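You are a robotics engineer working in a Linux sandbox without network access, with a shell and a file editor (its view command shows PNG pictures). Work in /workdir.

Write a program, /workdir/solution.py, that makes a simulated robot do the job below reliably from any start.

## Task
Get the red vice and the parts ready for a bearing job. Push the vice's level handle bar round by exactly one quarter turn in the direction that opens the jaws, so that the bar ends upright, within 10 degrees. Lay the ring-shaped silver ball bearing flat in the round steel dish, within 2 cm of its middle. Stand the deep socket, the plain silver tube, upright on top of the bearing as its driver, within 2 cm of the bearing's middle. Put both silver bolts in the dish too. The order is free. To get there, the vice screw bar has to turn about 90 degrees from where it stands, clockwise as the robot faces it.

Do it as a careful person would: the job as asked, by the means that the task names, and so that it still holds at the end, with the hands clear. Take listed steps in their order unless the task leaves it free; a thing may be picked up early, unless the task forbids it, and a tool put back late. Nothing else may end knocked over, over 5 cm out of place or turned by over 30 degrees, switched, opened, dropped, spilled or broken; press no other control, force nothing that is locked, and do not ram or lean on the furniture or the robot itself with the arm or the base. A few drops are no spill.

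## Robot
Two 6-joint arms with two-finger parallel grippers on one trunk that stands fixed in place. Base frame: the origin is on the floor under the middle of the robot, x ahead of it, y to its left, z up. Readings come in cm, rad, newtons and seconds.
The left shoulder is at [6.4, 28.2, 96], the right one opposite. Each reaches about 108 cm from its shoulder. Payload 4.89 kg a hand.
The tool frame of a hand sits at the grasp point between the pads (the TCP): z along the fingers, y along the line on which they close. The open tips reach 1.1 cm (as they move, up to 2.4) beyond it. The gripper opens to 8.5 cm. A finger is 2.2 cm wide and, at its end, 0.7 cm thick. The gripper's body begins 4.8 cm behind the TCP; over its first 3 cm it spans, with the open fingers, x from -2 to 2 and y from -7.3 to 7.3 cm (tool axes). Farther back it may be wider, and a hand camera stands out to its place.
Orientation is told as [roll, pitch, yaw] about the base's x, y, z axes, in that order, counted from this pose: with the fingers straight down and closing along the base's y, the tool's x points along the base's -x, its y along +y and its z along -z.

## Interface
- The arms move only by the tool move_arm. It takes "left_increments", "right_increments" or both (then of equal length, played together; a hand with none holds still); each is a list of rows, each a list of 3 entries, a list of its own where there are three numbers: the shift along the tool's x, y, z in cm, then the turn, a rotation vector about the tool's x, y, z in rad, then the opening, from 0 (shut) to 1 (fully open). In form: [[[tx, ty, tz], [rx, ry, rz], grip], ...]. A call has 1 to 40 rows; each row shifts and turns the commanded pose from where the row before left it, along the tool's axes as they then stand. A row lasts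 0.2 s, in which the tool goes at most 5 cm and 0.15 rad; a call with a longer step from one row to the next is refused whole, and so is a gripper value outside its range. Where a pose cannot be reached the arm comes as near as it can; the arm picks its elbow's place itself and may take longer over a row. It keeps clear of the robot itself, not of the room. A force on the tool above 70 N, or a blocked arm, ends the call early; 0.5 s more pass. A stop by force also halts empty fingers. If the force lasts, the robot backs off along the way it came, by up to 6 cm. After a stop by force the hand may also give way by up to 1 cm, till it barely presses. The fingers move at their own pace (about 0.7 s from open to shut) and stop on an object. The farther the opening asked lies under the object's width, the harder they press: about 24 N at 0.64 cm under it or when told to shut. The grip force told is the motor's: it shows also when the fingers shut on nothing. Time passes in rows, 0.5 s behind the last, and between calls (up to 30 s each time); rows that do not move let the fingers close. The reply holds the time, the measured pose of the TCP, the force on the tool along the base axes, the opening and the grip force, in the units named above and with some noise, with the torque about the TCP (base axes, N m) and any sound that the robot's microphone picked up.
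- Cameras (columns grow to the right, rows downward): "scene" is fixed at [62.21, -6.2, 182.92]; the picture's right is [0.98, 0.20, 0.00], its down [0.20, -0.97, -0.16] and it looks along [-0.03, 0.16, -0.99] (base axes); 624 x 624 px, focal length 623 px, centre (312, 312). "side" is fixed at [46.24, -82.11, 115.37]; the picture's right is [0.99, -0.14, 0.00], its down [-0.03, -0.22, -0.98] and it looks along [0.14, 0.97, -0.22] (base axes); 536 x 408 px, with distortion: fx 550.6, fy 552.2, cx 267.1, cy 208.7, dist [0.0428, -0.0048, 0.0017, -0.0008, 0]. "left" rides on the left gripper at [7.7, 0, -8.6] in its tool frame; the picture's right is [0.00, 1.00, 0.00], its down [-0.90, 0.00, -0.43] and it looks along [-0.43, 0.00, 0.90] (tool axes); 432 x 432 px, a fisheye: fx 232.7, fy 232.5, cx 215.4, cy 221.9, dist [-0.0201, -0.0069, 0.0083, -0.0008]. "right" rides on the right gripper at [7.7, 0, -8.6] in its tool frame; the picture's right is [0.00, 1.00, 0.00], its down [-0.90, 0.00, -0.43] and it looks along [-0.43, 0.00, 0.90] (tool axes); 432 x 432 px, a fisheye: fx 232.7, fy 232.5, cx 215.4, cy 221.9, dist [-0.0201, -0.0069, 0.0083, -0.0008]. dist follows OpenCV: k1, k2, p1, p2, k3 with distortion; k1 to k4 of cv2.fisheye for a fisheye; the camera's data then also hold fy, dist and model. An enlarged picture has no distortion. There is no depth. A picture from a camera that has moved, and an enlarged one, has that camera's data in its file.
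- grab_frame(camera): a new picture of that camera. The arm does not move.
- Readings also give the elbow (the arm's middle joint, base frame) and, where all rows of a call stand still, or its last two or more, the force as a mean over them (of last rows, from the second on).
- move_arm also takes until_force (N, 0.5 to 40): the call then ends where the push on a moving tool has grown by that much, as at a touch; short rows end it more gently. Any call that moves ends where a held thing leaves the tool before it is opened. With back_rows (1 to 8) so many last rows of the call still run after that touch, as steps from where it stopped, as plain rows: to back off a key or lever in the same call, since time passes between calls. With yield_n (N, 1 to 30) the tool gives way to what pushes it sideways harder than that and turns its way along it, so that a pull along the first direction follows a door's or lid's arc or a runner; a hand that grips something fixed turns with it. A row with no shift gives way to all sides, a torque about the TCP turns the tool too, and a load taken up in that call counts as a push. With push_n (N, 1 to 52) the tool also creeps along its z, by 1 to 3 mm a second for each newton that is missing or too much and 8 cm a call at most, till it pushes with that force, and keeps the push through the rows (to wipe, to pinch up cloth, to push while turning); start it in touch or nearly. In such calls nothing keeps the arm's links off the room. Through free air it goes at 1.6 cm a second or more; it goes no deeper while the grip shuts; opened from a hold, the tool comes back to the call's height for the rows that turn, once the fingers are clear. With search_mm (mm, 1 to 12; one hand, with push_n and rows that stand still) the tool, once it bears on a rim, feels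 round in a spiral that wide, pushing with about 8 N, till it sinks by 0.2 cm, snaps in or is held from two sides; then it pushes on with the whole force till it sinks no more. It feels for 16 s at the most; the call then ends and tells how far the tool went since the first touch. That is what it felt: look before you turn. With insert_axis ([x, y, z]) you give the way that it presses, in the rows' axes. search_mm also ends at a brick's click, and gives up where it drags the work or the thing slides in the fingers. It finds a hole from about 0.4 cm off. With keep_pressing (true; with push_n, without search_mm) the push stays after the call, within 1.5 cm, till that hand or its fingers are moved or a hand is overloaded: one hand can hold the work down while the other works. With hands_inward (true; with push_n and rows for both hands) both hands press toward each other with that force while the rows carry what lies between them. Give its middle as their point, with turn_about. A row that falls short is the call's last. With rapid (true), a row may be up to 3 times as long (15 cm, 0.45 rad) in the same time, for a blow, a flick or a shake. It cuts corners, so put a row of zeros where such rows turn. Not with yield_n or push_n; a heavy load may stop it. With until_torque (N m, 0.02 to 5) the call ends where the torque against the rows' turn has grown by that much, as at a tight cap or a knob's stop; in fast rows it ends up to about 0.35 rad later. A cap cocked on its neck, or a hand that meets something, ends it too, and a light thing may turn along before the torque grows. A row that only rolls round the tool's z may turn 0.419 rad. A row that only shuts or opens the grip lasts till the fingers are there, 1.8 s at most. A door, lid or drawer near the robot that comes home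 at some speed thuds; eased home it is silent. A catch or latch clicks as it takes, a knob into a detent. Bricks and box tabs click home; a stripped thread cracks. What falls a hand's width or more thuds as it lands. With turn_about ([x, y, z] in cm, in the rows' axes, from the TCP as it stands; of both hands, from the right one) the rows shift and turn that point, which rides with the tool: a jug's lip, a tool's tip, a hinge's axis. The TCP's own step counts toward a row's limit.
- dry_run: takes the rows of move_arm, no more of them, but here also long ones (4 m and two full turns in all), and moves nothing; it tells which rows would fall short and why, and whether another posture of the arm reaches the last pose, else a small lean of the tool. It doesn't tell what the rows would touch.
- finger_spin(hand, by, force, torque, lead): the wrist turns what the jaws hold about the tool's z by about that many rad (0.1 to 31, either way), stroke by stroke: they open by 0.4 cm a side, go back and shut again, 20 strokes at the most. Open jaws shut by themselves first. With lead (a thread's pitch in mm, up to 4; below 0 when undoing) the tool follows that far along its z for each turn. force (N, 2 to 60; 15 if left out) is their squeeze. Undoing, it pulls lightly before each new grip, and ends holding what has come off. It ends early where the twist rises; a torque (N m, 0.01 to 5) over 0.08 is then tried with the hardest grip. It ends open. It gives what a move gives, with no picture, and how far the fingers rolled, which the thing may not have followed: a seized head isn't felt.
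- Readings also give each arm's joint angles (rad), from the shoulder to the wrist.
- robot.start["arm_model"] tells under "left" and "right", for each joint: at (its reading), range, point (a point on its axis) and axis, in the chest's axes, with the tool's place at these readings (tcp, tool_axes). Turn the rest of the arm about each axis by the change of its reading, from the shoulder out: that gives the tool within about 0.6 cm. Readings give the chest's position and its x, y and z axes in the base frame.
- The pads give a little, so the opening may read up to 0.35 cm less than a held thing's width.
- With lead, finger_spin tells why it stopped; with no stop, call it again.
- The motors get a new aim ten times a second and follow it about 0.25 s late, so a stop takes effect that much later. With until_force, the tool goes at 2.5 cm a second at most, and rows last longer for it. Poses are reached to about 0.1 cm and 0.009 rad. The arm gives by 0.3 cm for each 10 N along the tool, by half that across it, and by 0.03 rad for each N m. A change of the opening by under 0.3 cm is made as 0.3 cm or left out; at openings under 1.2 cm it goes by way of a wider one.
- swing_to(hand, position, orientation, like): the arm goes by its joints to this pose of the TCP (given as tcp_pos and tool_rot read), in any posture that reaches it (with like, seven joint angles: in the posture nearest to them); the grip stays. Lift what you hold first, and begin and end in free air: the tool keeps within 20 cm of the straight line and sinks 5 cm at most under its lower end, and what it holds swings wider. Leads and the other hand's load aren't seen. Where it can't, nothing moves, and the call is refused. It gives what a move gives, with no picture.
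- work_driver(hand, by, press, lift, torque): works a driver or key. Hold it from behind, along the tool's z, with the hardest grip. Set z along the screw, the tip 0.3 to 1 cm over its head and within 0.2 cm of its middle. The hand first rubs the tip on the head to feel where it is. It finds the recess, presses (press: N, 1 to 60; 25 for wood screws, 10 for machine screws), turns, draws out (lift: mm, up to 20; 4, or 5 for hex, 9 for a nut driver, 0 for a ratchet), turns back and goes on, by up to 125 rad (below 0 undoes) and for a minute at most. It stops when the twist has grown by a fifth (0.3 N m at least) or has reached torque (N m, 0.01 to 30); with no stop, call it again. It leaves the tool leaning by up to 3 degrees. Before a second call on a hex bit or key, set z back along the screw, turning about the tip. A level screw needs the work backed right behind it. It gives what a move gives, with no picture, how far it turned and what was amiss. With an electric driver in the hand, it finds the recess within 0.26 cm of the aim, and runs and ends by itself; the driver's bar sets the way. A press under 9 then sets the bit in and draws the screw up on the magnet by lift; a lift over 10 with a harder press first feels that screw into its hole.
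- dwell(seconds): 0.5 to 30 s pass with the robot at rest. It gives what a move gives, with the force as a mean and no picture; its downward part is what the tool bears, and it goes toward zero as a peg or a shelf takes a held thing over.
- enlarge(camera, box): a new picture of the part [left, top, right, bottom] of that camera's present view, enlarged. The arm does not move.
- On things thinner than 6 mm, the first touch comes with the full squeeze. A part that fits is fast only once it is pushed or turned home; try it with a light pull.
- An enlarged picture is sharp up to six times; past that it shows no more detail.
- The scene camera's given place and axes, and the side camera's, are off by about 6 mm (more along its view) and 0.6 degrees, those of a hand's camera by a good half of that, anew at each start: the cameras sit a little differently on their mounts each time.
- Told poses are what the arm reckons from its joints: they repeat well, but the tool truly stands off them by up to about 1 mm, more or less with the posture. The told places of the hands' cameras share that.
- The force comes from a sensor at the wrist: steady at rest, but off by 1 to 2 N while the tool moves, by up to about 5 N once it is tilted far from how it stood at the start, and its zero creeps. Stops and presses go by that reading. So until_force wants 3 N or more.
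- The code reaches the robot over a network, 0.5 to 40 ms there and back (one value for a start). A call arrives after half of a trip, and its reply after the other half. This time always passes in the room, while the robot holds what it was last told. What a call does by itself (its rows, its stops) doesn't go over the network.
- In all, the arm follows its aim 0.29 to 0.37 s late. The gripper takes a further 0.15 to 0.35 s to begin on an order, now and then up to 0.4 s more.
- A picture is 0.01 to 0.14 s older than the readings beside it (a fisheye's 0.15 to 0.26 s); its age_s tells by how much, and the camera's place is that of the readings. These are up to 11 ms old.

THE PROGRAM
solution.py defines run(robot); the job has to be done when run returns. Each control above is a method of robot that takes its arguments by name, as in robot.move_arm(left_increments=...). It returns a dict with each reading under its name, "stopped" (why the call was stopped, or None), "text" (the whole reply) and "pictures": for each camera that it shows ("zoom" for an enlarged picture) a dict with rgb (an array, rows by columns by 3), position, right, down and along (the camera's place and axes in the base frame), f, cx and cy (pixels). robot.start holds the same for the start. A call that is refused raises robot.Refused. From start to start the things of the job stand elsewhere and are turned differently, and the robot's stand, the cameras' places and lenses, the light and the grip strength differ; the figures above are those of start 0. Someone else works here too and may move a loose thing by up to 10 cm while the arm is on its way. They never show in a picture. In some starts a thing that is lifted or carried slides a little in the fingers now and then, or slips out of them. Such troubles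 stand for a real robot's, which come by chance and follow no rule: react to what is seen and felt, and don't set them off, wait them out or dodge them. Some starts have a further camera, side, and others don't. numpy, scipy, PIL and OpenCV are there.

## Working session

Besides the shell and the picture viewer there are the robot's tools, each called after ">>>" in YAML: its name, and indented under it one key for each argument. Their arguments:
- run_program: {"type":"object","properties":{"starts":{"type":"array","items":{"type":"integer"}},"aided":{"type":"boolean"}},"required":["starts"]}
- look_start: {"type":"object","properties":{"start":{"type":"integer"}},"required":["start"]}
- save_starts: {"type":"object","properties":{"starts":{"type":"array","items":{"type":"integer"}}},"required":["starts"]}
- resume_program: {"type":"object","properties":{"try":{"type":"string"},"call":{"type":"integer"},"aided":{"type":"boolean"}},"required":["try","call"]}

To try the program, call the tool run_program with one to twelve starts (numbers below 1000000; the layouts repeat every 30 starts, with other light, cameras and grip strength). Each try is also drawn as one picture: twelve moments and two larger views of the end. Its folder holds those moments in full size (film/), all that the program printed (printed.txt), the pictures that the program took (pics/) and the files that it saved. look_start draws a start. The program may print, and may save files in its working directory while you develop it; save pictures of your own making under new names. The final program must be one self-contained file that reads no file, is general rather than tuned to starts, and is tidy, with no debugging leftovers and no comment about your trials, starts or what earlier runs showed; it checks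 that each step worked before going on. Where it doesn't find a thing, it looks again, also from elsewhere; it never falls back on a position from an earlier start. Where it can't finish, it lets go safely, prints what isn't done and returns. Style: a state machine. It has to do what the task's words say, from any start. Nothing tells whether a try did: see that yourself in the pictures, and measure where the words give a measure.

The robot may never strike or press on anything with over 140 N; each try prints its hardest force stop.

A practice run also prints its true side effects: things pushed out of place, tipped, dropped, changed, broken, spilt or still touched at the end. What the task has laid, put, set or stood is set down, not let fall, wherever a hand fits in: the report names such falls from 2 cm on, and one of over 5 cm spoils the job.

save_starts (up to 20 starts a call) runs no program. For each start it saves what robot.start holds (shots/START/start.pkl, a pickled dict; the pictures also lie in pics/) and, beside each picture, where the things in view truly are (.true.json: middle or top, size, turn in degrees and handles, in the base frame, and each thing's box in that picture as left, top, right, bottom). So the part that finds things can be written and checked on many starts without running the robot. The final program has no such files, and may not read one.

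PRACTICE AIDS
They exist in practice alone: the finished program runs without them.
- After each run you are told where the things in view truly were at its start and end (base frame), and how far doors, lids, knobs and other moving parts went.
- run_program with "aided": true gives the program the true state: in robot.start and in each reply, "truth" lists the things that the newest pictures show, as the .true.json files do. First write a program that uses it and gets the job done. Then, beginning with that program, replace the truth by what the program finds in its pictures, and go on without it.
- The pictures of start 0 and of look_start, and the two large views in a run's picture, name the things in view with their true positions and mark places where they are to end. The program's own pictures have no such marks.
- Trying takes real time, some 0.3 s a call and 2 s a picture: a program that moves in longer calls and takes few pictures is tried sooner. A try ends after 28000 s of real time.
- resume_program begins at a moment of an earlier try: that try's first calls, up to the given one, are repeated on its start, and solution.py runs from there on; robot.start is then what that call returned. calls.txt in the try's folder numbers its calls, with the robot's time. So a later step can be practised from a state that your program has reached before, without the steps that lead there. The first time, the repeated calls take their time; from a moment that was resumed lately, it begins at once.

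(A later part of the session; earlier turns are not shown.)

```bash
cd /workdir; cat src/40_plan.py
```

```text
# ---------------------------------------------------------------------------------------------
# Planning grasps, set-downs and the ways between them

TIP_GAP = 0.2  # left under the fingertips where they take a low part
SOCKET_GRIP_HEIGHT = 3.2  # of the fingertips above the foot of a standing socket
RELEASE_PLAY = 0.8  # by how much the fingers open to let go
HOVER = 7.0  # the hand looks from this far above a grasp or a set-down


def crowding(clearance):
    """The cost of a small clearance."""
    return np.where(clearance > 0.05, 1 / np.clip(clearance, 0.05, 2.0) - 0.5, np.inf)


@dataclass(eq=False)
class Hold:
    """A part in the fingers."""
    part: Part  # in the tool frame
    roll: float  # of the tool when the part is to be set down
    pitch: float

    @classmethod
    def taken(cls, part, pose, stand_up=False):
        axes = axes_of(pose)
        held = replace(part, centre=(part.centre - pose[:3]) @ axes, axis=part.axis @ axes)
        return cls(held, pose[3], pose[4] + stand_up * np.pi / 2)

    def part_at(self, pose):
        axes = axes_of(pose)
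        return replace(self.part, centre=pose[:3] + axes @ self.part.centre, axis=axes @ self.part.axis)

    def poses(self, places, yaws, rolls=None):
        """The poses that rest the part on these places, or the fingertips if they would get there first."""
        poses = np.zeros((len(yaws), 6))
        poses[:, 3], poses[:, 4], poses[:, 5] = self.roll if rolls is None else rolls, self.pitch, yaws
        axes = axes_of(poses)
        poses[:, :3] = places + self.part_at(poses[0]).rest_height * UP - axes @ self.part.centre
        width = self.part.width
        tips = poses[:, 2] + axes[:, 2, 2] * tip_reach(width) - tip_drop(axes, width + RELEASE_PLAY)
        poses[:, 2] += np.maximum(places[:, 2] - tips, 0)
        return poses

    def yaw_for(self, heading):
        """The yaw of the tool at which a lying part has this heading."""
        return heading - heading_of(self.part_at(np.array([0, 0, 0, self.roll, self.pitch, 0])).axis)


@dataclass(eq=False)
class Move:
    """One part taken by one arm to the dish, or to a free place on the bench."""
    arm: Arm
    part: Part
    grasp: np.ndarray
    opening: float
    hold: Hold
    stand_up: bool
    to_dish: bool
    place: np.ndarray
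    cost: float


class Planner:
    def __init__(self, world, arms):
        self.world, self.arms = world, arms
        self.failures = []  # poses at which a grasp or a set-down went wrong

    def dish_arm(self):
        return min(self.arms, key=lambda arm: apart(arm.base, self.world.dish))

    def costs(self, arm, poses, opening, load=None, ignore=()):
        """The cost of working at each pose, coming straight down from above it."""
        cost = np.full(len(poses), np.inf)
        above = arm.posture(poses, 0.5)[0] & arm.posture(poses + [0, 0, HOVER, 0, 0, 0], 0.5)[0]
        if above.any():
            cost[above] = crowding(arm.clearance(self.world, poses[above], opening, load, ignore))
        for failure in self.failures:
            cost += 6 * ((apart(poses, failure) < 1.5) & (abs(wrapped(poses[:, 3:] - failure[3:])).max(1) < 0.2))
        return cost + 0.05 * wrapped(poses[:, 5] - heading_of(poses[:, :3] - arm.base)) ** 2

    def grasps(self, arm, part, stand_up):
        """Ways to take a part, as (cost, pose, opening), the cheapest for each lean of the tool."""
        pitches, ends = np.radians(np.arange(-35, 31, 5)), heading_of(np.array([part.axis, -part.axis]))
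        if stand_up:  # from its open end, which then comes up
            yaws = ends if part.mouth is None else [heading_of(-part.mouth)]
            roll, pitch, yaw, along = combinations([0], np.radians([-45, -40, -35, -30]), yaws, [0])
        elif part.lying:
            roll, pitch, yaw, along = combinations(np.radians(np.arange(-12, 13, 4)), pitches, ends, [0, -0.7, -1.4])
        else:
            roll, pitch, yaw, along = combinations([0], pitches, np.arange(24) * np.pi / 12, [0])
        effort = 8 * pitch ** 2 * (not stand_up) + 60 * roll ** 2 + abs(along)
        poses = np.c_[np.zeros((len(yaw), 3)), roll, pitch, yaw]
        axes = axes_of(poses)
        tool = axes[:, :, 2]
        if stand_up:
            points = part.centre - 0.9 * level(heading_of(tool))
        else:
            points = part.centre + np.outer(along, part.axis)
        foot = part.centre[2] - part.rest_height
        best = {}
        for play, risk in ((1.7, 0), (0.9, 1.5)):
            opening = part.width + play
            if part.kind == "socket" and not part.lying:
                points[:, 2] = foot + SOCKET_GRIP_HEIGHT + 1.3
                tips = foot + SOCKET_GRIP_HEIGHT
            else:
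                tips = foot + TIP_GAP + tip_drop(axes, opening)
            poses[:, :3] = points + tool * ((tips - points[:, 2]) / tool[:, 2] - tip_reach(part.width))[:, None]
            poses = arm.unwound(poses)
            costs = self.costs(arm, poses, opening, ignore=[part]) + effort + risk
            for cost, pose in zip(costs, poses.copy()):
                lean = (pose[3], pose[4], part.lying and level(pose[5]) @ part.axis > 0)
                if cost < best.get(lean, [np.inf])[0]:
                    best[lean] = (cost, pose, opening)
        return sorted(best.values(), key=lambda grasp: grasp[0])

    def bolt_places(self, hold):
        """Beside the middle of the dish and across the arm, which leaves the bearing and its fingers room."""
        dish = self.world.dish + DISH_FLOOR_HEIGHT * UP
        lane = heading_of(dish - self.dish_arm().base) + np.pi / 2
        skew, flip, out, along, roll, lift = combinations(
            [-0.25, 0, 0.25], [0, np.pi], [-4.0, -3.6, -3.3, -3.0, -2.8, 2.8, 3.0, 3.3, 3.6, 4.0], [-0.8, 0, 0.8],
            np.radians([-24, -18, -12, -6, 0, 6, 12, 18, 24]), [0, 0.6])
        places = dish + level(lane + skew + np.pi / 2) * out[:, None] + level(lane + skew) * along[:, None]
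        poses = hold.poses(places, hold.yaw_for(lane + skew + flip), roll)
        poses[:, 2] += lift
        room = abs(out) - SHANK_RADIUS - BEARING_RADIUS
        return poses, 0.6 * crowding(room) + 4 * abs(skew) + 6 * (roll - hold.roll) ** 2 + 8 * lift

    def bearing_places(self, hold):
        """In the middle of the dish, or a little off it if that gives the fingers room."""
        yaw, off, towards = combinations(np.arange(24) * np.pi / 12, [0, 0.4, 0.8], np.arange(8) * np.pi / 4)
        keep = (off > 0) | (towards == 0)
        places = self.world.dish + DISH_FLOOR_HEIGHT * UP + level(towards[keep]) * off[keep, None]
        return hold.poses(places, yaw[keep]), 3 * off[keep]

    def socket_places(self, hold):
        yaws = np.arange(24) * np.pi / 12
        top = self.world.first("bearing").centre + BEARING_HEIGHT / 2 * UP
        return hold.poses(np.tile(top, (len(yaws), 1)), yaws), 0

    def free_places(self, arms, count, near, ignore=()):
        """Open places on the bench that these arms reach with ease, and their costs, the cheapest first."""
        world = self.world
        low, high = world.outline.min(0), world.outline.max(0)
        places = combinations(np.arange(low[0], high[0], 2), np.arange(low[1], high[1], 2), [world.bench]).T
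        inside = np.array([world.inside_edge(place) for place in places])
        room = np.minimum(world.distance(places + UP, ignore), inside)
        room = np.minimum.reduce([room, apart(places, world.dish) - DISH_RADIUS, world.clutter.distance(places + UP) - 4])
        costs = 0.8 * np.maximum(9 - room, 0) + 0.03 * apart(places, near)
        for arm in arms:
            costs += 0.4 * np.maximum(apart(places, arm.base) - 86, 0) + np.maximum(-18 - arm.side * places[:, 1], 0)
        order = [i for i in np.argsort(costs) if room[i] > 4][:count]
        return places[order], costs[order]

    def bench_places(self, arm, hold, near, ignore):
        """Where the arm nearest to the dish can take the part on: a bolt along that arm, a lying socket across it."""
        places, costs = self.free_places({arm, self.dish_arm()}, 25, near, ignore)
        if not len(places):
            return np.zeros((0, 6)), 0
        index, turn = combinations(range(len(places)), np.arange(12) * np.pi / 6)
        places, costs = places[index.astype(int)], costs[index.astype(int)]
        yaws = turn
        if hold.part_at(np.array([0, 0, 0, hold.roll, hold.pitch, 0])).lying:
            yaws = hold.yaw_for(heading_of(places - self.dish_arm().base) + turn)
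            costs = costs + 2 * (np.sin(turn) if hold.part.kind == "bolt" else np.cos(turn)) ** 2
        return hold.poses(places, yaws), costs

    def set_down(self, arm, hold, to_dish, near, ignore=()):
        """The cheapest pose in which to set the held part down, and its cost."""
        ignore = list(ignore)
        if not to_dish:
            poses, effort = self.bench_places(arm, hold, near, ignore)
        elif hold.part.kind == "socket":
            poses, effort = self.socket_places(hold)
            ignore += self.world.of_kind("bearing")
        else:
            poses, effort = self.bolt_places(hold) if hold.part.kind == "bolt" else self.bearing_places(hold)
        if not len(poses):
            return None, np.inf
        poses = arm.unwound(poses)
        costs = self.costs(arm, poses, hold.part.width + RELEASE_PLAY, hold.part.surface(), ignore) + effort
        costs += 0.1 * abs(poses[:, 5] - near[5])
        return poses[np.argmin(costs)], costs.min()

    def best_move(self, arm, part, to_dish, stand_up=False, limit=np.inf):
        """The cheapest move of this kind, if it costs less than the limit."""
        best = None
        for cost, grasp, opening in self.grasps(arm, part, stand_up)[:30]:
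            if cost + 0.5 >= limit:
                break
            hold = Hold.taken(part, grasp, stand_up)
            place, more = self.set_down(arm, hold, to_dish, grasp, [part])
            if cost + more < limit:
                limit = cost + more
                best = Move(arm, part, grasp, opening, hold, stand_up, to_dish, place, limit)
        return best

    def plan(self, part, to_dish):
        """The best next move for a part: to the dish if it may and can go there, else onto the bench."""
        options = [(arm, False, False, 30) for arm in self.arms if not to_dish or arm is not self.dish_arm()]
        if part.kind == "socket" and part.lying:
            options = [(arm, False, stand_up, 0 if stand_up else 30) for stand_up in (True, False) for arm in self.arms]
        elif to_dish:
            options = ([(arm, True, False, 0) for arm in sorted(self.arms, key=lambda a: a is not self.dish_arm())]
                       + [(arm, False, False, 25 if arm is self.dish_arm() else 4) for arm in self.arms])
        best, limit = None, np.inf
        for arm, direct, stand_up, extra in options:
            move = self.best_move(arm, part, direct, stand_up, limit - extra)
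            if move:
                best, limit = move, move.cost + extra
        return best

    def route(self, arm, goal, opening, load=None):
        """Poses from where the arm is to the goal, each raised no more than keeps it clear of things.
        A load stays over the bench. None if there is no safe way."""
        margin, step = (4.0, 3.5) if load is None else (1.3, 2.0)
        best, least = None, np.inf
        for detour in np.r_[np.zeros((1, 3)), 12 * level(np.arange(4) * np.pi / 2)]:
            via, cost = moved((arm.pose + goal) / 2, detour), 0.25 * np.linalg.norm(detour)
            if cost >= least or (detour.any() and load is not None and self.world.inside_edge(via) < 5):
                continue
            way = arm.path([via, goal], step)
            heights, gaps = way[:, 2].copy(), arm.clearance(self.world, way, opening, load)
            low = np.flatnonzero(gaps < margin)
            for _ in range(45):
                higher = arm.clearance(self.world, way[low] + [0, 0, 0.7, 0, 0, 0], opening, load)
                low, higher = low[np.isfinite(higher)], higher[np.isfinite(higher)]
                way[low, 2], gaps[low] = way[low, 2] + 0.7, higher
                low = low[higher < margin]
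                if not len(low):
                    break
            way[:, 2] = np.maximum(way[:, 2], ndimage.maximum_filter1d(np.where(way[:, 2] > heights, way[:, 2], 0), 3))
            worst = gaps[1:-1].min()
            cost += (way[:, 2] - heights).max() + 10 * max(margin - worst, 0)
            if worst > 0.3 and cost < least:
                best, least = [*way, goal], cost
        return best
```

```bash
cd /workdir; cat src/50_eyes.py
```

```text
# ---------------------------------------------------------------------------------------------
# Finding things in pictures

def direction_field(image, bright_only):
    """The direction in which the picture's lines run, its angle doubled so that opposite directions are
    alike: a vector of length 1 on a clear line, and 0 where there is none."""
    xx, yy, xy = (cv2.Sobel(image, -1, *order).reshape(*image.shape[:2], -1) for order in ((2, 0), (0, 2), (1, 1)))
    bend = np.minimum(xx + yy, 0) if bright_only else xx + yy
    direction = cv2.GaussianBlur(np.stack([(yy - xx) * bend, -2 * xy * bend], -1).sum(2), (0, 0), 1.3)
    strength = cv2.GaussianBlur((xx * xx + yy * yy + 2 * xy * xy).sum(2), (0, 0), 1.3)
    return direction / (strength[..., None] + 0.1)


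def search(view, guesses, half, count=1, fine=False, plane=np.eye(3)):
    """The best matches of a thing's features with the picture, within half (cm) of where the guesses put it.
    The guesses differ in how the thing is turned. It is moved along the first two axes of the plane."""
    features = [guess.features(view.position) for guess in guesses]
    centre, normal = guesses[0].centre, plane[2]
    origin = centre + normal * np.median((features[0][0][0][:, :3] - centre) @ normal)
    scale = 2 * int(np.clip(0.6 * view.sharpness(origin), 3, 10))
    cells = scale if fine else scale // 2

    def thrown(points):
        return (view.on_plane(points, origin, normal) - origin) @ plane[:2].T

    def kernel(group):
        places = thrown(group[:, :3])
        x, y = (thrown(group[:, :3] + 0.01 * group[:, 3:]) - places).T
        lengths = np.hypot(x, y) + 1e-9
        weights = np.zeros((2 * size + 1, 2 * size + 1, 2), np.float32)
        index = np.clip(np.round(places[:, ::-1] * cells).astype(int) + size, 0, 2 * size)
        np.add.at(weights, tuple(index.T), (np.array([x * x - y * y, 2 * x * y]) / lengths / lengths.sum()).T)
        return weights

    reach = max(abs(thrown(group[:, :3])).max() for edges, _ in features for group in edges)
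    size, half = int(min(reach, 15) * cells) + 1, int(np.ceil(half * cells))
    grid = grid_round(origin, (size + half) / cells, scale, plane)
    image = np.log(view.colours(grid, scale) + 15)
    fields = [direction_field(image, False), direction_field(10 * cv2.GaussianBlur(image[..., 2], (0, 0), scale / 4), True)]
    fields = [field * view.shows(grid)[..., None] for field in fields]
    if not fine:
        fields = [cv2.pyrDown(field) for field in fields]
    scores = []
    for kinds in features:
        matches = [cv2.matchTemplate(field, kernel(group), cv2.TM_CCORR) for field, groups in zip(fields, kinds) for group in groups]
        scores.append(np.maximum(matches, 0).prod(0) ** (1 / len(matches)))
    best, turn = np.max(scores, 0), np.argmax(scores, 0)
    peaks = np.argwhere(best == ndimage.maximum_filter(best, 2 * cells + 1))
    peaks = peaks[np.argsort(-best[tuple(peaks.T)])[:count]]
    return [replace(guesses[turn[row, column]], score=best[row, column],
                    centre=centre + np.array([column - half, row - half]) @ plane[:2] / cells) for row, column in peaks]


def find_parts(view, guess, half, count=1, strictness=1.0):
    """Parts like the guess, turned any way, that the view shows within half (cm) of it; the best first."""
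    def turned(part, angles):
        return [replace(part, axis=level(heading_of(part.axis) + angle)) for angle in np.radians(angles)] if part.lying else [part]

    if view is None:
        return []
    least = strictness * (0.28 if guess.kind == "bolt" else 0.38 if guess.covered or guess.lying else 0.5)
    rough = search(view, turned(guess, np.arange(0, 360 if guess.kind == "bolt" else 180, 10)), half, count)
    found = [search(view, turned(part, [-6, -3, 0, 3, 6]), 0.6, fine=True)[0] for part in rough if part.score > least / 2]
    return sorted((part for part in found if part.score > least), key=lambda part: -part.score)


def mouth_seen(view, socket):
    """The way that a lying socket's open end faces, from whether the end towards the camera is dark."""
    near = socket.axis * np.sign(socket.axis @ (view.position - socket.centre))
    face = grid_round(socket.centre + SOCKET_LENGTH / 2 * near, 0.5, 10, np.array([np.cross(UP, near), UP]))
    dark = np.median(view.colours(face, 10)) < 0.55 * np.median(view.colours(grid_round(socket.centre, 5, 4), 4))
    return near if dark else -near


def colour_masks(view, marks):
    """Where a view shows wood, red paint and green paint, judged against its colour at marks on the bench."""
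    image = np.log(cv2.GaussianBlur(view.rgb.astype(np.float32), (0, 0), 1) + 4)
    tint = image[..., :2] - image[..., 1:]
    columns, rows = np.round(view.pixels(marks[view.shows(marks)])).astype(int).T
    tint -= np.median(tint[rows, columns], 0)
    brown = (tint[..., 0] > -0.13) & (tint[..., 0] < 0.35) & (tint[..., 1] > -0.15)
    green = ndimage.binary_dilation(ndimage.binary_opening(tint[..., 0] < -0.25), iterations=2)
    return {"wood": ndimage.binary_opening(brown, np.ones((3, 3))), "red": tint[..., 0] > 0.5,
            "green": ndimage.binary_fill_holes(green)}


class Overview:
    """Wide views of the bench from several places, the scene camera's first, sorted by colour."""

    def __init__(self, views, marks):
        self.views = [view for view in views if view.shows(marks).sum() > 20]
        self.masks = [colour_masks(view, marks) for view in self.views]
        self.marks, self.corner = marks, marks.min(0) + [-3, 1, 0]
        self.cells = self.corner + np.moveaxis(np.indices((65, 105, 30)), 0, -1)

    def votes(self, points, colour):
        """For each view: 1 where it shows that colour at a point, -1 where another, 0 where nothing."""
        return np.array([2 * view.shows(points, masks[colour]) - 1 * view.shows(points)
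                         for view, masks in zip(self.views, self.masks)])

    def red_middle(self):
        """The middle of the largest red thing on the bench."""
        layer = self.cells[:, :, 5]
        votes = self.votes(layer, "red")
        labels, count = ndimage.label(((votes > 0).sum(0) >= 2) & (votes.sum(0) > 0))
        return layer[labels == 1 + np.bincount(labels.ravel())[1:].argmax()].mean(0) if count else None

    def clutter(self, world):
        """Whatever else stands on the bench: it is where no grain was seen, and hides the wood from most views."""
        cells, height = self.cells, self.cells[..., 2] - world.bench
        known = (world.vice.distance(cells) < 2) | (apart(cells, world.dish) < DISH_RADIUS + 1.5)
        near_grain = KDTree(self.marks).query(cells[:, :, 0])[0] < 3.5
        no_grain = ndimage.distance_transform_edt(near_grain | known[:, :, 0]) < 4.5
        wood, green = self.votes(cells, "wood"), self.votes(cells, "green")
        low = (height < CLUTTER_HEIGHTS[1]) & ((wood < 0).sum(0) > np.maximum(1, 3 * (wood > 0).sum(0)))
        grinder = (green > 0).any(0) & (green >= 0).all(0)
        solid = ndimage.binary_opening((low | grinder) & ~known & no_grain[..., None], np.ones((2, 4, 3)))
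        labels, _ = ndimage.label(solid)
        solid &= (np.bincount(labels.ravel())[labels] > 80) & np.isin(labels, labels[height < CLUTTER_HEIGHTS[0]])
        solid |= solid.any(2, keepdims=True) & (height < CLUTTER_HEIGHTS[0])
        solid = np.maximum.accumulate(solid[..., ::-1], 2)[..., ::-1]
        return Clutter(self.corner, ndimage.distance_transform_edt(~solid) - 0.5)


class Eyes:
    """The cameras, and the search for the things of the job."""
    TILE = 8.5  # half the side of a square of the bench that one enlarged picture covers

    def __init__(self, robot, arms, world):
        self.robot, self.arms, self.world = robot, {arm.name: arm for arm in arms}, world
        self.fixes = dict.fromkeys(Calibration.CAMERAS, np.zeros(6))
        self.blind = {"scene": None} | {name: self.gripper_mask(name) for name in self.arms}
        self.mistakes = []  # parts that a closer look did not bear out

    def start_pose(self, name):
        return np.r_[self.robot.start[name + "_tcp_pos"], self.robot.start[name + "_tool_rot"]]

    def gripper_mask(self, name):
        """The pixels of a hand's camera that its open gripper covers."""
        view, pose, shape = View(self.robot.start["pictures"][name]), self.start_pose(name), gripper_shape(FULL_OPENING)
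        mask = np.zeros(view.usable.shape, np.uint8)
        for point, radius in zip(pose[:3] + shape[:, :3] @ axes_of(pose).T, shape[:, 3]):
            if view.shows(point):
                cv2.circle(mask, np.round(view.pixels(point)).astype(int).tolist(), int((radius + 0.6) * view.sharpness(point)), 1, -1)
        return mask > 0

    def view_of(self, camera, picture):
        """The view in one of the camera's whole pictures."""
        return View(picture, self.fixes[camera], self.blind[camera])

    def grab(self, camera):
        return self.robot.grab_frame(camera=camera)["pictures"][camera]

    def outlook(self, camera):
        """The camera's place and axes as they are now, without a new picture."""
        picture = dict(self.robot.start["pictures"][camera])
        if camera in self.arms:
            then, now = self.start_pose(camera), self.arms[camera].pose
            turn = axes_of(now) @ axes_of(then).T
            picture["position"] = now[:3] + turn @ (picture["position"] - then[:3])
            picture |= {axis: turn @ picture[axis] for axis in ("right", "down", "along")}
        return self.view_of(camera, picture)

    def zoom(self, camera, centre, radius, normal=UP):
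        """An enlarged view of a disc, or None if the camera doesn't see it."""
        view = self.outlook(camera)
        pixels = view.pixels(ring(centre, normal, radius)[:, :3])
        pixels = np.clip(pixels[pixels[:, 0] > -1e4], 0, view.usable.shape[::-1]).astype(int)
        if not len(pixels) or np.ptp(pixels, axis=0).min() < 20:
            return None
        box = [*pixels.min(0).tolist(), *pixels.max(0).tolist()]
        return View(self.robot.enlarge(camera=camera, box=box)["pictures"]["zoom"], self.fixes[camera])

    def faces(self, camera, point):
        """Whether the camera looks down on a point steeply enough to make out things there."""
        view = self.outlook(camera)
        return unit(view.position - point)[2] > 0.65 and view.shows(grid_round(point, 5, 0.4)).mean() > 0.3

    def vice_near(self, camera, red):
        """The vice, by its level bar on the robot's side of its red body."""
        guess = np.r_[red[:2] - [10, 0], self.world.bench + BAR_HEIGHT]
        view = self.zoom(camera, guess, 14)
        if view is None:
            return None
        vice = search(view, [Vice(guess, heading) for heading in np.radians(np.arange(-30, 31, 3))], 6)[0]
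        vice = search(view, [replace(vice, heading=vice.heading + turn) for turn in np.radians(np.arange(-2, 3))], 0.5, fine=True)[0]
        return vice if vice.score > 0.3 else None

    def bar_seen(self, camera):
        """The vice with its bar at the angle that a camera in front of it shows, or None."""
        vice = self.world.vice
        plane = np.array([level(vice.heading + np.pi / 2), UP, level(vice.heading)])
        view = self.zoom(camera, vice.centre, 9.5, plane[2])
        if view is None:
            return None
        vice = search(view, [replace(vice, angle=angle) for angle in np.radians(np.arange(-30, 150, 4))], 1.5, plane=plane)[0]
        vice = search(view, [replace(vice, angle=vice.angle + turn) for turn in np.radians(np.arange(-3, 4))], 0.5, 1, True, plane)[0]
        return vice if vice.score > 0.25 else None

    def dish_near(self, view, place, half, least):
        if view is None:
            return None
        dish = search(view, [Dish(np.r_[place[:2], self.world.bench])], half)[0]
        dish = search(view, [dish], 0.6, fine=True)[0]
        return dish.centre if dish.score > least else None

    def dish_candidates(self, camera):
        """Places worth a closer look for the dish: where it was last, then rings in a whole picture."""
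        if self.world.dish is not None:
            yield self.world.dish
        view = self.view_of(camera, self.grab(camera))
        low, high = self.world.outline.min(0), self.world.outline.max(0)
        guess = Dish(np.r_[(low + high) / 2, self.world.bench], rim_only=True)
        yield from (dish.centre for dish in search(view, [guess], (high - low).max() / 2, 5))

    def find_dish(self, camera):
        for place in self.dish_candidates(camera):
            dish = self.dish_near(self.zoom(camera, place + 2 * UP, 10.5), place, 2, 0.4)
            if dish is not None:
                return dish
        return None

    def tiles(self):
        """The middles of squares that cover the bench."""
        low, high = self.world.outline.min(0) - 2, np.minimum(self.world.outline.max(0) + 2, [108, np.inf])
        counts = np.ceil((high - low) / (2 * self.TILE)).astype(int)
        spans = [np.linspace(a + self.TILE, b - self.TILE, count) for a, b, count in zip(low, high, counts)]
        return list(combinations(*spans, [self.world.bench]).T)

    def find_missing(self, camera, hints):
        """Add missing parts to the world: from the dish, from the hinted places and from all over the bench."""
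        world, taken = self.world, []
        looks = [(world.ground(world.dish), DISH_FLOOR_RADIUS - 0.5)]
        looks += [(world.ground(hint), 5) for hint in hints if not world.in_dish(hint)]
        looks += [(tile, self.TILE + 0.5) for tile in self.tiles()]
        for place, half in looks:
            if world.missing() and self.faces(camera, place):
                view = self.zoom(camera, place + UP, 1.3 * half + 3)
                taken.append((view, place, half))
                for guess in (Part.resting("bearing", place), Part.resting("socket", place), Part.resting("bolt", place, level(0))):
                    for part in self.matches(view, guess, half):
                        standing_in_dish = part.kind == "socket" and world.in_dish(part.centre)
                        world.parts.append(self.on_bearing(part, view) if standing_in_dish else part)
        fallen = [part for view, place, half in taken for part in self.matches(view, Part.resting("socket", place, level(0)), half)]
        world.parts += sorted(fallen, key=lambda part: part.score)[-1:]

    def matches(self, view, guess, half):
        """Believable parts like the guess within half (cm) of it, for as long as one of their kind is missing."""
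        world = self.world
        in_dish = guess.centre[2] - guess.rest_height > world.bench + DISH_FLOOR_HEIGHT / 2
        for part in find_parts(view, guess, half, 4) if guess.kind in world.missing() else []:
            if guess.kind in world.missing() and world.in_dish(part.centre) == in_dish and self.believable(part, view):
                yield part

    def believable(self, part, view):
        """Whether a match is on the bench, and not another thing's edges."""
        world = self.world
        if world.inside_edge(part.centre) < -8 or min(world.vice.distance(part.centre), world.clutter.distance(part.centre[None])) < 0:
            return False
        if any(other.kind == part.kind and apart(other.centre, part.centre) < 1.5 for other in self.mistakes):
            return False
        if part.kind == "socket" and not part.lying:
            top = part.centre + SOCKET_LENGTH / 2 * UP
            return all(apart(view.on_plane(top, other.centre + BEARING_HEIGHT / 2 * UP), other.centre) > 0.8
                       for other in world.of_kind("bearing"))
        if part.kind == "socket":
            sight = part.centre + np.outer(np.arange(25), unit(view.position - part.centre))
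            if world.vice.distance(sight).min() < 0.5 or world.clutter.distance(sight).min() < 2:
                return False
        for other in world.parts:
            if other.lying and part.lying and abs(other.axis @ part.axis) > 0.9 and other.distance(part.centre) < 0.2:
                return False
        return all(apart(other.centre, part.centre) > 1 for other in world.parts)

    def on_bearing(self, socket, view):
        """A socket seen standing in the dish, put on top of the bearing if that is under it."""
        world, top = self.world, socket.centre + SOCKET_LENGTH / 2 * UP
        raised = replace(socket, centre=view.on_plane(top, top + BEARING_HEIGHT * UP) - SOCKET_LENGTH / 2 * UP)
        if "bearing" in world.missing():
            world.parts += find_parts(view, replace(Part.resting("bearing", world.ground(raised.centre)), covered=True), 1.8)
        bearing = world.first("bearing")
        return raised if bearing and apart(bearing.centre, raised.centre) < BEARING_RADIUS + 0.3 else socket
```

```bash
cd /workdir; cat src/60_job.py; cat dev/trace.py
```

```text
# ---------------------------------------------------------------------------------------------
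# The job

WORK_AREA = np.array([85.0, 2.0, 80.0]), (30, 42)  # where the cameras look for a bench: middle, half sides
LOOKOUTS = [[66, 26, 114, 0, -0.4, 0], [78, 14, 112, 0, -0.2, -1.4],  # poses of the left hand, mirrored for the right
            [76, 12, 112, 0, -0.5, 1.4], [70, 42, 117, 0, -0.4, 0]]
CARRY_HEIGHT = 3.6  # of a held part above where it is taken or set down
BAR_LEVER, BAR_PITCH = 6.0, np.radians(-65)  # the shut fingers push this far from the hub, leaning so
MOST_MOVES = 30


class Job:
    """The state machine. Each state is a method that returns the next state, or None at the end."""

    def __init__(self, robot):
        self.robot, self.world = robot, World()
        link = Link(robot)
        self.arms = [Arm(link, "left"), Arm(link, "right")]
        self.eyes, self.planner = Eyes(robot, self.arms, self.world), Planner(self.world, self.arms)
        self.calibration, self.shots, self.marks = None, [], None
        self.bench_felt = self.bar_upright = self.holding = False
        self.move, self.misses, self.tries = None, [], Counter()

    def run(self):
        state = self.calibrate
        while state:
            try:
                state = state()
            except self.robot.Refused as refusal:
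                print("The robot refused a call:", refusal)
                state = self.finish if self.may_try("refused", 1) else None

    def may_try(self, step, times):
        self.tries[step] += 1
        return self.tries[step] <= times

    # Moving about

    def go(self, arm, goal, load=None):
        """Take the hand to a pose by a clear way. Returns why it didn't get there, or None."""
        way = self.planner.route(arm, goal, round(arm.width, 1), load)
        return "no way" if way is None else arm.move(*way, step=4.0 if load is None else 2.5)

    def park(self):
        """Take both hands up and out of the scene camera's way."""
        for arm in self.arms:
            if np.allclose(arm.pose, arm.park, atol=0.5):
                continue
            if self.world.clutter is None or self.go(arm, arm.park):
                raised = arm.pose
                raised[2] = max(raised[2], arm.park[2])
                arm.move(raised)
                arm.move(arm.park)

    def viewpoints(self):
        """The names of cameras that stand ready to look at the bench: the scene's, then each hand's at its lookouts."""
        self.park()
        yield "scene"
        for arm in self.arms:
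            arm.open_to(FULL_OPENING)
            for pose in LOOKOUTS:
                if not arm.move(np.multiply(pose, [1, arm.side, 1, 1, 1, arm.side])):
                    yield arm.name
            self.park()

    # States: getting to know the bench

    def calibrate(self):
        """Look at the bench with every camera and bring the cameras into agreement."""
        self.shots = [(camera, self.eyes.grab(camera)) for camera in self.viewpoints()]
        centre, half = WORK_AREA
        zooms = [self.eyes.zoom("scene", centre + [x, y, 0], 15) for x in (-14, 10) for y in (-24, 0, 24)]
        shots = self.shots[1:] + [("scene", view.picture) for view in zooms if view]
        self.calibration = Calibration(shots, centre, half)
        if self.calibration.pairs and self.adopt_calibration(None):
            return self.find_vice
        return self.calibrate if self.may_try("calibrate", 2) else self.finish

    def adopt_calibration(self, height):
        self.marks = self.calibration.solve(height)
        if len(self.marks) < 200:
            return False
        self.eyes.fixes = {camera: self.calibration.fix(camera) for camera in Calibration.CAMERAS}
        self.world.bench = self.calibration.height
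        self.world.outline = cv2.convexHull(self.marks[:, :2].astype(np.float32))[:, 0]
        return True

    def find_vice(self):
        """Find the vice and the dish, and map whatever else stands on the bench."""
        world = self.world
        overview = Overview([self.eyes.view_of(*shot) for shot in self.shots], self.marks)
        red = overview.red_middle()
        world.vice = None if red is None else self.first_found(lambda camera: self.eyes.vice_near(camera, red))
        world.dish = self.first_found(self.eyes.find_dish)
        if world.vice is None or world.dish is None:
            return self.calibrate if self.may_try("calibrate", 2) else self.finish
        if world.clutter is None:
            world.clutter = overview.clutter(world)
        return self.turn_bar if self.bench_felt else self.survey

    def first_found(self, look):
        return next((found for found in map(look, self.viewpoints()) if found is not None), None)

    def feel_bench(self):
        """Touch a free place of the bench lightly: that tells its height better than the pictures do."""
        arm = self.planner.dish_arm()
        places, _ = self.planner.free_places([arm], 12, self.marks.mean(0))
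        poses = np.c_[places + tip_reach(0) * UP, np.zeros((len(places), 2)), heading_of(places - arm.base)]
        costs = self.planner.costs(arm, poses, 0)
        if not np.isfinite(costs).any() or not self.may_try("feel", 3):
            return self.finish
        pose = poses[np.argmin(costs + 0.1 * np.arange(len(poses)))]
        arm.open_to(0)
        touched = not self.go(arm, moved(pose, HOVER * UP)) and self.lower(arm, pose, 1.5, 1.5)
        height = arm.pose[2] - tip_reach(0)
        arm.move(moved(arm.pose, HOVER * UP))
        if not touched or abs(height - self.world.bench) > 1.0 or not self.adopt_calibration(height):
            self.planner.failures.append(pose)
            return self.survey
        self.bench_felt = True
        return self.find_vice

    def lower(self, arm, pose, above, below):
        """Go down, slowly from a little above the pose to a little below it. Returns whether the tool met something."""
        stopped = (arm.move(moved(pose, above * UP), step=0.5, touch=5)
                   or arm.move(moved(pose, -below * UP), step=0.1, touch=4))
        return stopped is not None and "force" in stopped

    # States: the vice

    def bar_pose(self, angle, push, back=0.0, off=0.0):
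        """The shut fingers against the bar's right or lower half, to push it clockwise (1) or back (-1)."""
        vice = self.world.vice
        pose = np.array([0, 0, 0, 0, BAR_PITCH, vice.heading])
        point = vice.bar_point(angle, -BAR_LEVER, push * (BAR_RADIUS + 1.2 + off))
        return moved(pose, point + axes_of(pose)[:, 2] * (1.4 - tip_reach(0) - back))

    def turn_bar(self):
        """Look at the bar from the front, and push it round by what it lacks of upright."""
        arm, vice = self.arms[0], self.world.vice
        shift = 2 * (self.tries["bar"] % 3 - 1) * level(vice.heading + np.pi / 2) * (self.tries["bar"] > 1)
        lookout = np.r_[vice.centre - 10 * level(vice.heading) + 9 * UP + shift, 0, -0.9, vice.heading]
        if np.linalg.norm(arm.pose[:3] - lookout[:3]) > 25:
            self.park()
            self.go(arm, moved(lookout, 10 * UP))
        arm.move(lookout)
        arm.open_to(FULL_OPENING)
        seen = self.eyes.bar_seen(arm.name)
        self.bar_upright = seen is not None and abs(seen.angle - np.pi / 2) < np.radians(4.5)
        if self.bar_upright or not self.may_try("bar", 5):
            arm.move(moved(lookout, 10 * UP))
            return self.survey
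        if seen is not None:
            start, end, push = seen.angle, np.pi / 2, np.sign(np.pi / 2 - seen.angle)
            arm.open_to(0)
            if not (arm.move(self.bar_pose(start, push, 4, 2)) or arm.move(self.bar_pose(start, push, 0, 1.5), step=0.5, touch=10)):
                arm.move(*[self.bar_pose(angle, push) for angle in np.linspace(start, end, 13)], step=0.5, touch=35)
                reached = np.clip(self.finger_angle(arm, push), min(start, end), max(start, end))
                arm.move(self.bar_pose(reached, push, 0, 1.5), step=1)
            arm.move(moved(arm.pose, -4 * axes_of(arm.pose)[:, 2]), step=2)
        return self.turn_bar

    def finger_angle(self, arm, push):
        """The angle of the bar that the fingers would touch where they are."""
        angles = np.radians(np.arange(-30, 150))
        return min(angles, key=lambda angle: np.linalg.norm(self.bar_pose(angle, push)[:3] - arm.pose[:3]))

    # States: the parts

    def survey(self):
        """Find the dish and every part afresh, with more cameras as long as something is missing."""
        world = self.world
        self.park()
        hints, dish = [part.centre for part in world.parts], None
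        world.parts = []
        for camera in self.viewpoints():
            dish = self.eyes.find_dish(camera) if dish is None else dish
            if dish is not None:
                world.dish = dish
                self.eyes.find_missing(camera, hints)
                if not world.missing():
                    break
        if dish is None:
            return self.survey if self.may_try("dish", 1) else self.finish
        return self.choose if self.bench_felt else self.feel_bench

    def bearing_laid(self):
        world, bearing = self.world, self.world.first("bearing")
        return (bearing is not None and apart(bearing.centre, world.dish) < 1.5
                and all(bolt.distance(bearing.centre) > BEARING_RADIUS - 0.5 for bolt in world.of_kind("bolt")))

    def socket_stood(self):
        socket = self.world.first("socket")
        return (self.bearing_laid() and socket is not None and not socket.lying
                and apart(socket.centre, self.world.first("bearing").centre) < 1.3)

    def chores(self):
        """What to move next, as (part, whether into the dish), in the order in which to try it."""
        world, laid = self.world, self.bearing_laid()
        middle, socket = world.ground(world.dish) + BEARING_HEIGHT / 2 * UP, world.first("socket")
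        bolts = [bolt for bolt in world.of_kind("bolt")
                 if not world.in_dish(bolt.centre) or (not laid and bolt.distance(middle) < BEARING_RADIUS + 0.1)]
        waiting = bolts + world.of_kind("bearing") * (not laid)
        if socket and not self.socket_stood() and laid and not waiting:
            waiting = [socket]
        chores = [(part, True) for part in waiting]
        if socket and socket not in waiting and waiting and world.in_dish(socket.centre) and not self.socket_stood():
            chores.insert(0, (socket, False))
        neighbours = [other for other in world.parts
                      if any(other is not part and apart(other.centre, part.centre) < 12 for part in waiting)
                      or (waiting and world.in_dish(other.centre))]
        return chores + [(other, False) for other in neighbours]

    def choose(self):
        chores = self.chores()
        if chores and self.may_try("move", MOST_MOVES):
            self.move = next(filter(None, (self.planner.plan(*chore) for chore in chores)), None)
            if self.move:
                return self.approach
        return self.finish

    def approach(self):
        """Bring the open fingers above the part and correct the grasp by a close look."""
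        move, arm, part = self.move, self.move.arm, self.move.part
        if any(not np.allclose(other.pose, other.park, atol=0.5) for other in self.arms if other is not arm):
            self.park()
        arm.open_to(move.opening)
        if self.go(arm, moved(move.grasp, HOVER * UP)):
            self.planner.failures.append(move.grasp)
            return self.survey
        view = self.eyes.zoom(arm.name, part.centre, 6.5)
        seen = next(iter(find_parts(view, part, 2, strictness=0.6)), None)
        if seen is None:
            return self.missed()
        self.world.parts[self.world.parts.index(part)] = seen
        if move.stand_up:
            seen.mouth = mouth_seen(view, seen)
            if seen.mouth @ level(move.grasp[5]) > 0 and self.may_try("mouth", 4):
                return self.choose
        turn = wrapped(2 * (heading_of(seen.axis) - heading_of(part.axis))) / 2 if part.lying else 0.0
        if apart(seen.centre, part.centre) > 1.0 or abs(turn) > 0.2:
            return self.choose
        move.part = seen
        move.grasp = np.r_[seen.centre + Rotation.from_euler("z", turn).apply(move.grasp[:3] - part.centre),
                           move.grasp[3:] + [0, 0, turn]]
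        move.hold = replace(move.hold, part=Hold.taken(seen, move.grasp).part)
        return self.grasp

    def grasp(self):
        """Go down round the part, shut the fingers and lift it."""
        move, arm = self.move, self.move.arm
        arm.move(moved(move.grasp, HOVER * UP))
        arm.move(move.grasp, step=0.5, touch=6)
        if arm.pose[2] < move.grasp[2] + 0.35:
            arm.open_to(0)
            if abs(arm.width - move.part.width) < 0.4:
                self.world.parts.remove(move.part)
                self.holding = True
                arm.move(moved(move.grasp, CARRY_HEIGHT * UP), step=1)
                return self.carry
            arm.open_to(move.opening)
        arm.move(moved(arm.pose, HOVER * UP), step=1.5)
        return self.missed()

    def missed(self):
        """The part wasn't where it had been seen. If that keeps happening at one place, the match there is false."""
        part = self.move.part
        self.planner.failures.append(self.move.grasp)
        self.misses.append(part)
        if sum(other.kind == part.kind and apart(other.centre, part.centre) < 1.5 for other in self.misses) > 3:
            self.eyes.mistakes.append(part)
        return self.survey

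    def still_held(self):
        self.holding = self.holding and self.move.arm.width > self.move.part.width - 0.45
        return self.holding

    def carry(self):
        """Carry the part low to above its place."""
        move = self.move
        stopped = self.still_held() and self.go(move.arm, moved(move.place, CARRY_HEIGHT * UP), move.hold.part.surface())
        if stopped:
            self.robot.dwell(seconds=1.0)
            move.arm.open_to(0)
        if not self.still_held():
            return self.recover
        if stopped:
            self.planner.failures.append(move.place)
            return self.replan
        return self.aim if move.to_dish else self.set_down

    def aim(self):
        """From above the dish, look where it and the bearing are now, and correct the set-down."""
        move, world = self.move, self.world
        view = self.eyes.zoom(move.arm.name, world.dish + 2 * UP, 9)
        dish = self.eyes.dish_near(view, world.dish, 1.5, 0.18)
        if dish is None:
            dish = self.eyes.dish_near(self.eyes.zoom(move.arm.name, world.dish + 2 * UP, 18), world.dish, 11, 0.25)
        if dish is None:
            move.to_dish = False
            return self.replan
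        shift = dish - world.dish
        for part in world.parts:
            if world.in_dish(part.centre):
                part.centre = part.centre + shift
        world.dish = dish
        if np.linalg.norm(shift) > 1.5:
            return self.replan
        if move.part.kind == "socket":
            bearing = world.first("bearing")
            seen = next(iter(find_parts(view, bearing, 1.0, strictness=0.6)), bearing)
            shift = shift + seen.centre - bearing.centre
            bearing.centre = seen.centre
        move.place = moved(move.place, shift)
        return self.set_down

    def replan(self):
        """Find another place for the held part, on the bench if there is none in the dish."""
        move = self.move
        if not self.may_try("replan", 8):
            return self.finish
        move.place, cost = self.planner.set_down(move.arm, move.hold, move.to_dish, move.arm.pose)
        if np.isfinite(cost):
            return self.carry
        move.to_dish = False
        return self.replan

    def set_down(self):
        """Lower the part till it touches, and let go if it does so at the right height."""
        move, arm = self.move, self.move.arm
        arm.move(np.r_[move.place[:2], arm.pose[2], move.place[3:]])
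        touched = self.lower(arm, move.place, 1.2, 0.9)
        if not touched:
            arm.open_to(0)
        if not self.still_held():
            return self.recover
        if not touched or arm.pose[2] > move.place[2] + 1.6:
            self.planner.failures.append(move.place)
            arm.move(moved(move.place, CARRY_HEIGHT * UP), step=1)
            move.to_dish = False
            return self.replan
        self.release()
        return self.survey

    def release(self):
        move, arm = self.move, self.move.arm
        self.world.parts.append(move.hold.part_at(arm.pose))
        arm.open_to(move.part.width + RELEASE_PLAY)
        self.holding = False
        arm.move(moved(arm.pose, HOVER * UP), step=1)

    def recover(self):
        """The part has slipped out: get clear of it, and look for it under the hand first."""
        arm = self.move.arm
        self.world.parts.append(self.move.hold.part_at(arm.pose))
        arm.move(moved(arm.pose, HOVER * UP), step=1.5)
        return self.survey

    def finish(self):
        """Put down whatever is still held, clear the hands and tell what isn't done."""
        world = self.world
        if self.holding:
            self.move.arm.move(moved(self.move.arm.pose, -30 * UP), step=0.3, touch=4)
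            self.release()
        self.park()
        known = world.dish is not None
        checks = {"the vice's bar upright": self.bar_upright,
                  "both bolts in the dish": sum(world.in_dish(bolt.centre) for bolt in world.of_kind("bolt")) == 2,
                  "the bearing in the middle of the dish": known and self.bearing_laid(),
                  "the socket upright on the bearing": known and self.socket_stood()}
        undone = [name for name, done in checks.items() if not done]
        print("Not done: " + "; ".join(undone) + "." if undone else "The job is done.")
        return None


def run(robot):
    Job(robot).run()


# ---- development tracing ----
import pickle, time, traceback
_LOG=open('log.txt','w'); _PICS=[]; _T0=time.process_time(); _STATE=['']
def _p(*a): _LOG.write(' '.join(map(str,a))+'\n'); _LOG.flush()
def _r(x): return np.round(np.array(x,float),2).tolist()
def _d(p):
    if p is None: return 'None'
    if isinstance(p,Part): return '%s%s h%d s%.2f'%(p.kind+'~'*int(p.lying and p.kind=='socket'),_r(p.centre),np.degrees(heading_of(p.axis)),p.score)
    if isinstance(p,Vice): return 'vice%s h%.1f a%.1f s%.2f'%(_r(p.centre),np.degrees(p.heading),np.degrees(p.angle),p.score)
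    if isinstance(p,Dish): return 'dish%s s%.2f'%(_r(p.centre),p.score)
    return str(p)
def _truth(tr): return ' '.join('%s%s y%d t%d'%(t['name'][-6:],t['centre'],t['yaw'],t['tilt']) for t in tr or [] if t['name'] in('bolt','deep socket','ball bearing race','steel parts dish'))
class _Robot:
    def __init__(s,r): s.r=r; s.start=r.start; s.Refused=r.Refused; s.job=None; s.truth=None
    def __getattr__(s,name):
        def call(**kw):
            out=getattr(s.r,name)(**kw)
            if name in('grab_frame','enlarge'):
                s.truth=out.get('truth')
                _PICS.append(dict(name=_STATE[0]+'_'+kw['camera'],cam=kw['camera'],pic=list(out['pictures'].values())[0],truth=s.truth,fix=s.job.eyes.fixes[kw['camera']],read={k:v for k,v in s.job.arms[0].link.reading.items() if k not in('pictures','truth','text','arm_model')}))
            if name=='move_arm' and 'out of reach' in out['text']: _p('    REACH',[l for l in out['text'].split('\n') if 'out of reach' in l][0][:200])
            return out
        return call
_move=Arm.move
def _mv(self,*goals,**kw):
    st=_move(self,*goals,**kw)
    if st: _p('    stop',self.name,st.replace('the force on the tool changed by as much as was asked','TOUCH')[:70],'err',_r(self.pose-goals[-1])[:3],'w',self.width,'F',_r(self.force))
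    return st
Arm.move=_mv
_search=search
def search(view,guesses,half,count=1,fine=False,plane=np.eye(3)):
    f=_search(view,guesses,half,count,fine,plane)
    if fine or f[0].score>.15 and not isinstance(f[0],Part): _p('      pic%d'%(len(_PICS)-1),'fine' if fine else 'rough',_d(f[0]))
    return f
def _wrap(name):
    f=getattr(Job,name)
    def g(self):
        _STATE[0]=name; nxt=f(self); w=self.world; x=''
        if name=='calibrate' or name=='feel_bench': x='bench %.2f marks %d'%(w.bench,len(self.marks))
        if name=='find_vice': x=_d(w.vice)+' dish %s'%_r(w.dish)
        if name=='survey': x='dish%s '%_r(w.dish[:2])+' '.join(map(_d,w.parts))
        if name in('choose','replan') and self.move: m=self.move; x='%s %s %s %s open %.1f -> %s cost %.1f'%(m.arm.name,_d(m.part),'DISH' if m.to_dish else 'bench',_r(m.grasp),m.opening,_r(m.place) if m.place is not None else None,m.cost)
        if name in('approach','aim'): x=_d(self.move.part)+' | truth '+_truth(self.robot.truth)
        if name=='grasp': x='w %.2f'%self.move.arm.width
        _p('%s>%s'%(name,getattr(nxt,'__name__',None)),'[%d cpu %d]'%(self.arms[0].link.reading['time_s'],time.process_time()-_T0),x)
        return nxt
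    g.__name__=name; setattr(Job,name,g)
#INJECT
for _n in 'calibrate find_vice feel_bench turn_bar survey choose approach grasp carry aim replan set_down recover finish'.split(): _wrap(_n)
def run(robot):
    r=_Robot(robot); j=r.job=Job(r)
    try: j.run()
    finally:
        pickle.dump(_PICS,open('pics.pkl','wb')); w=j.world
        pickle.dump(dict(marks=j.marks,shots=j.shots,fixes=j.eyes.fixes,bench=w.bench,clutter=w.clutter and (w.clutter.corner,w.clutter.distances.astype(np.float32))),open('world.pkl','wb'))
```

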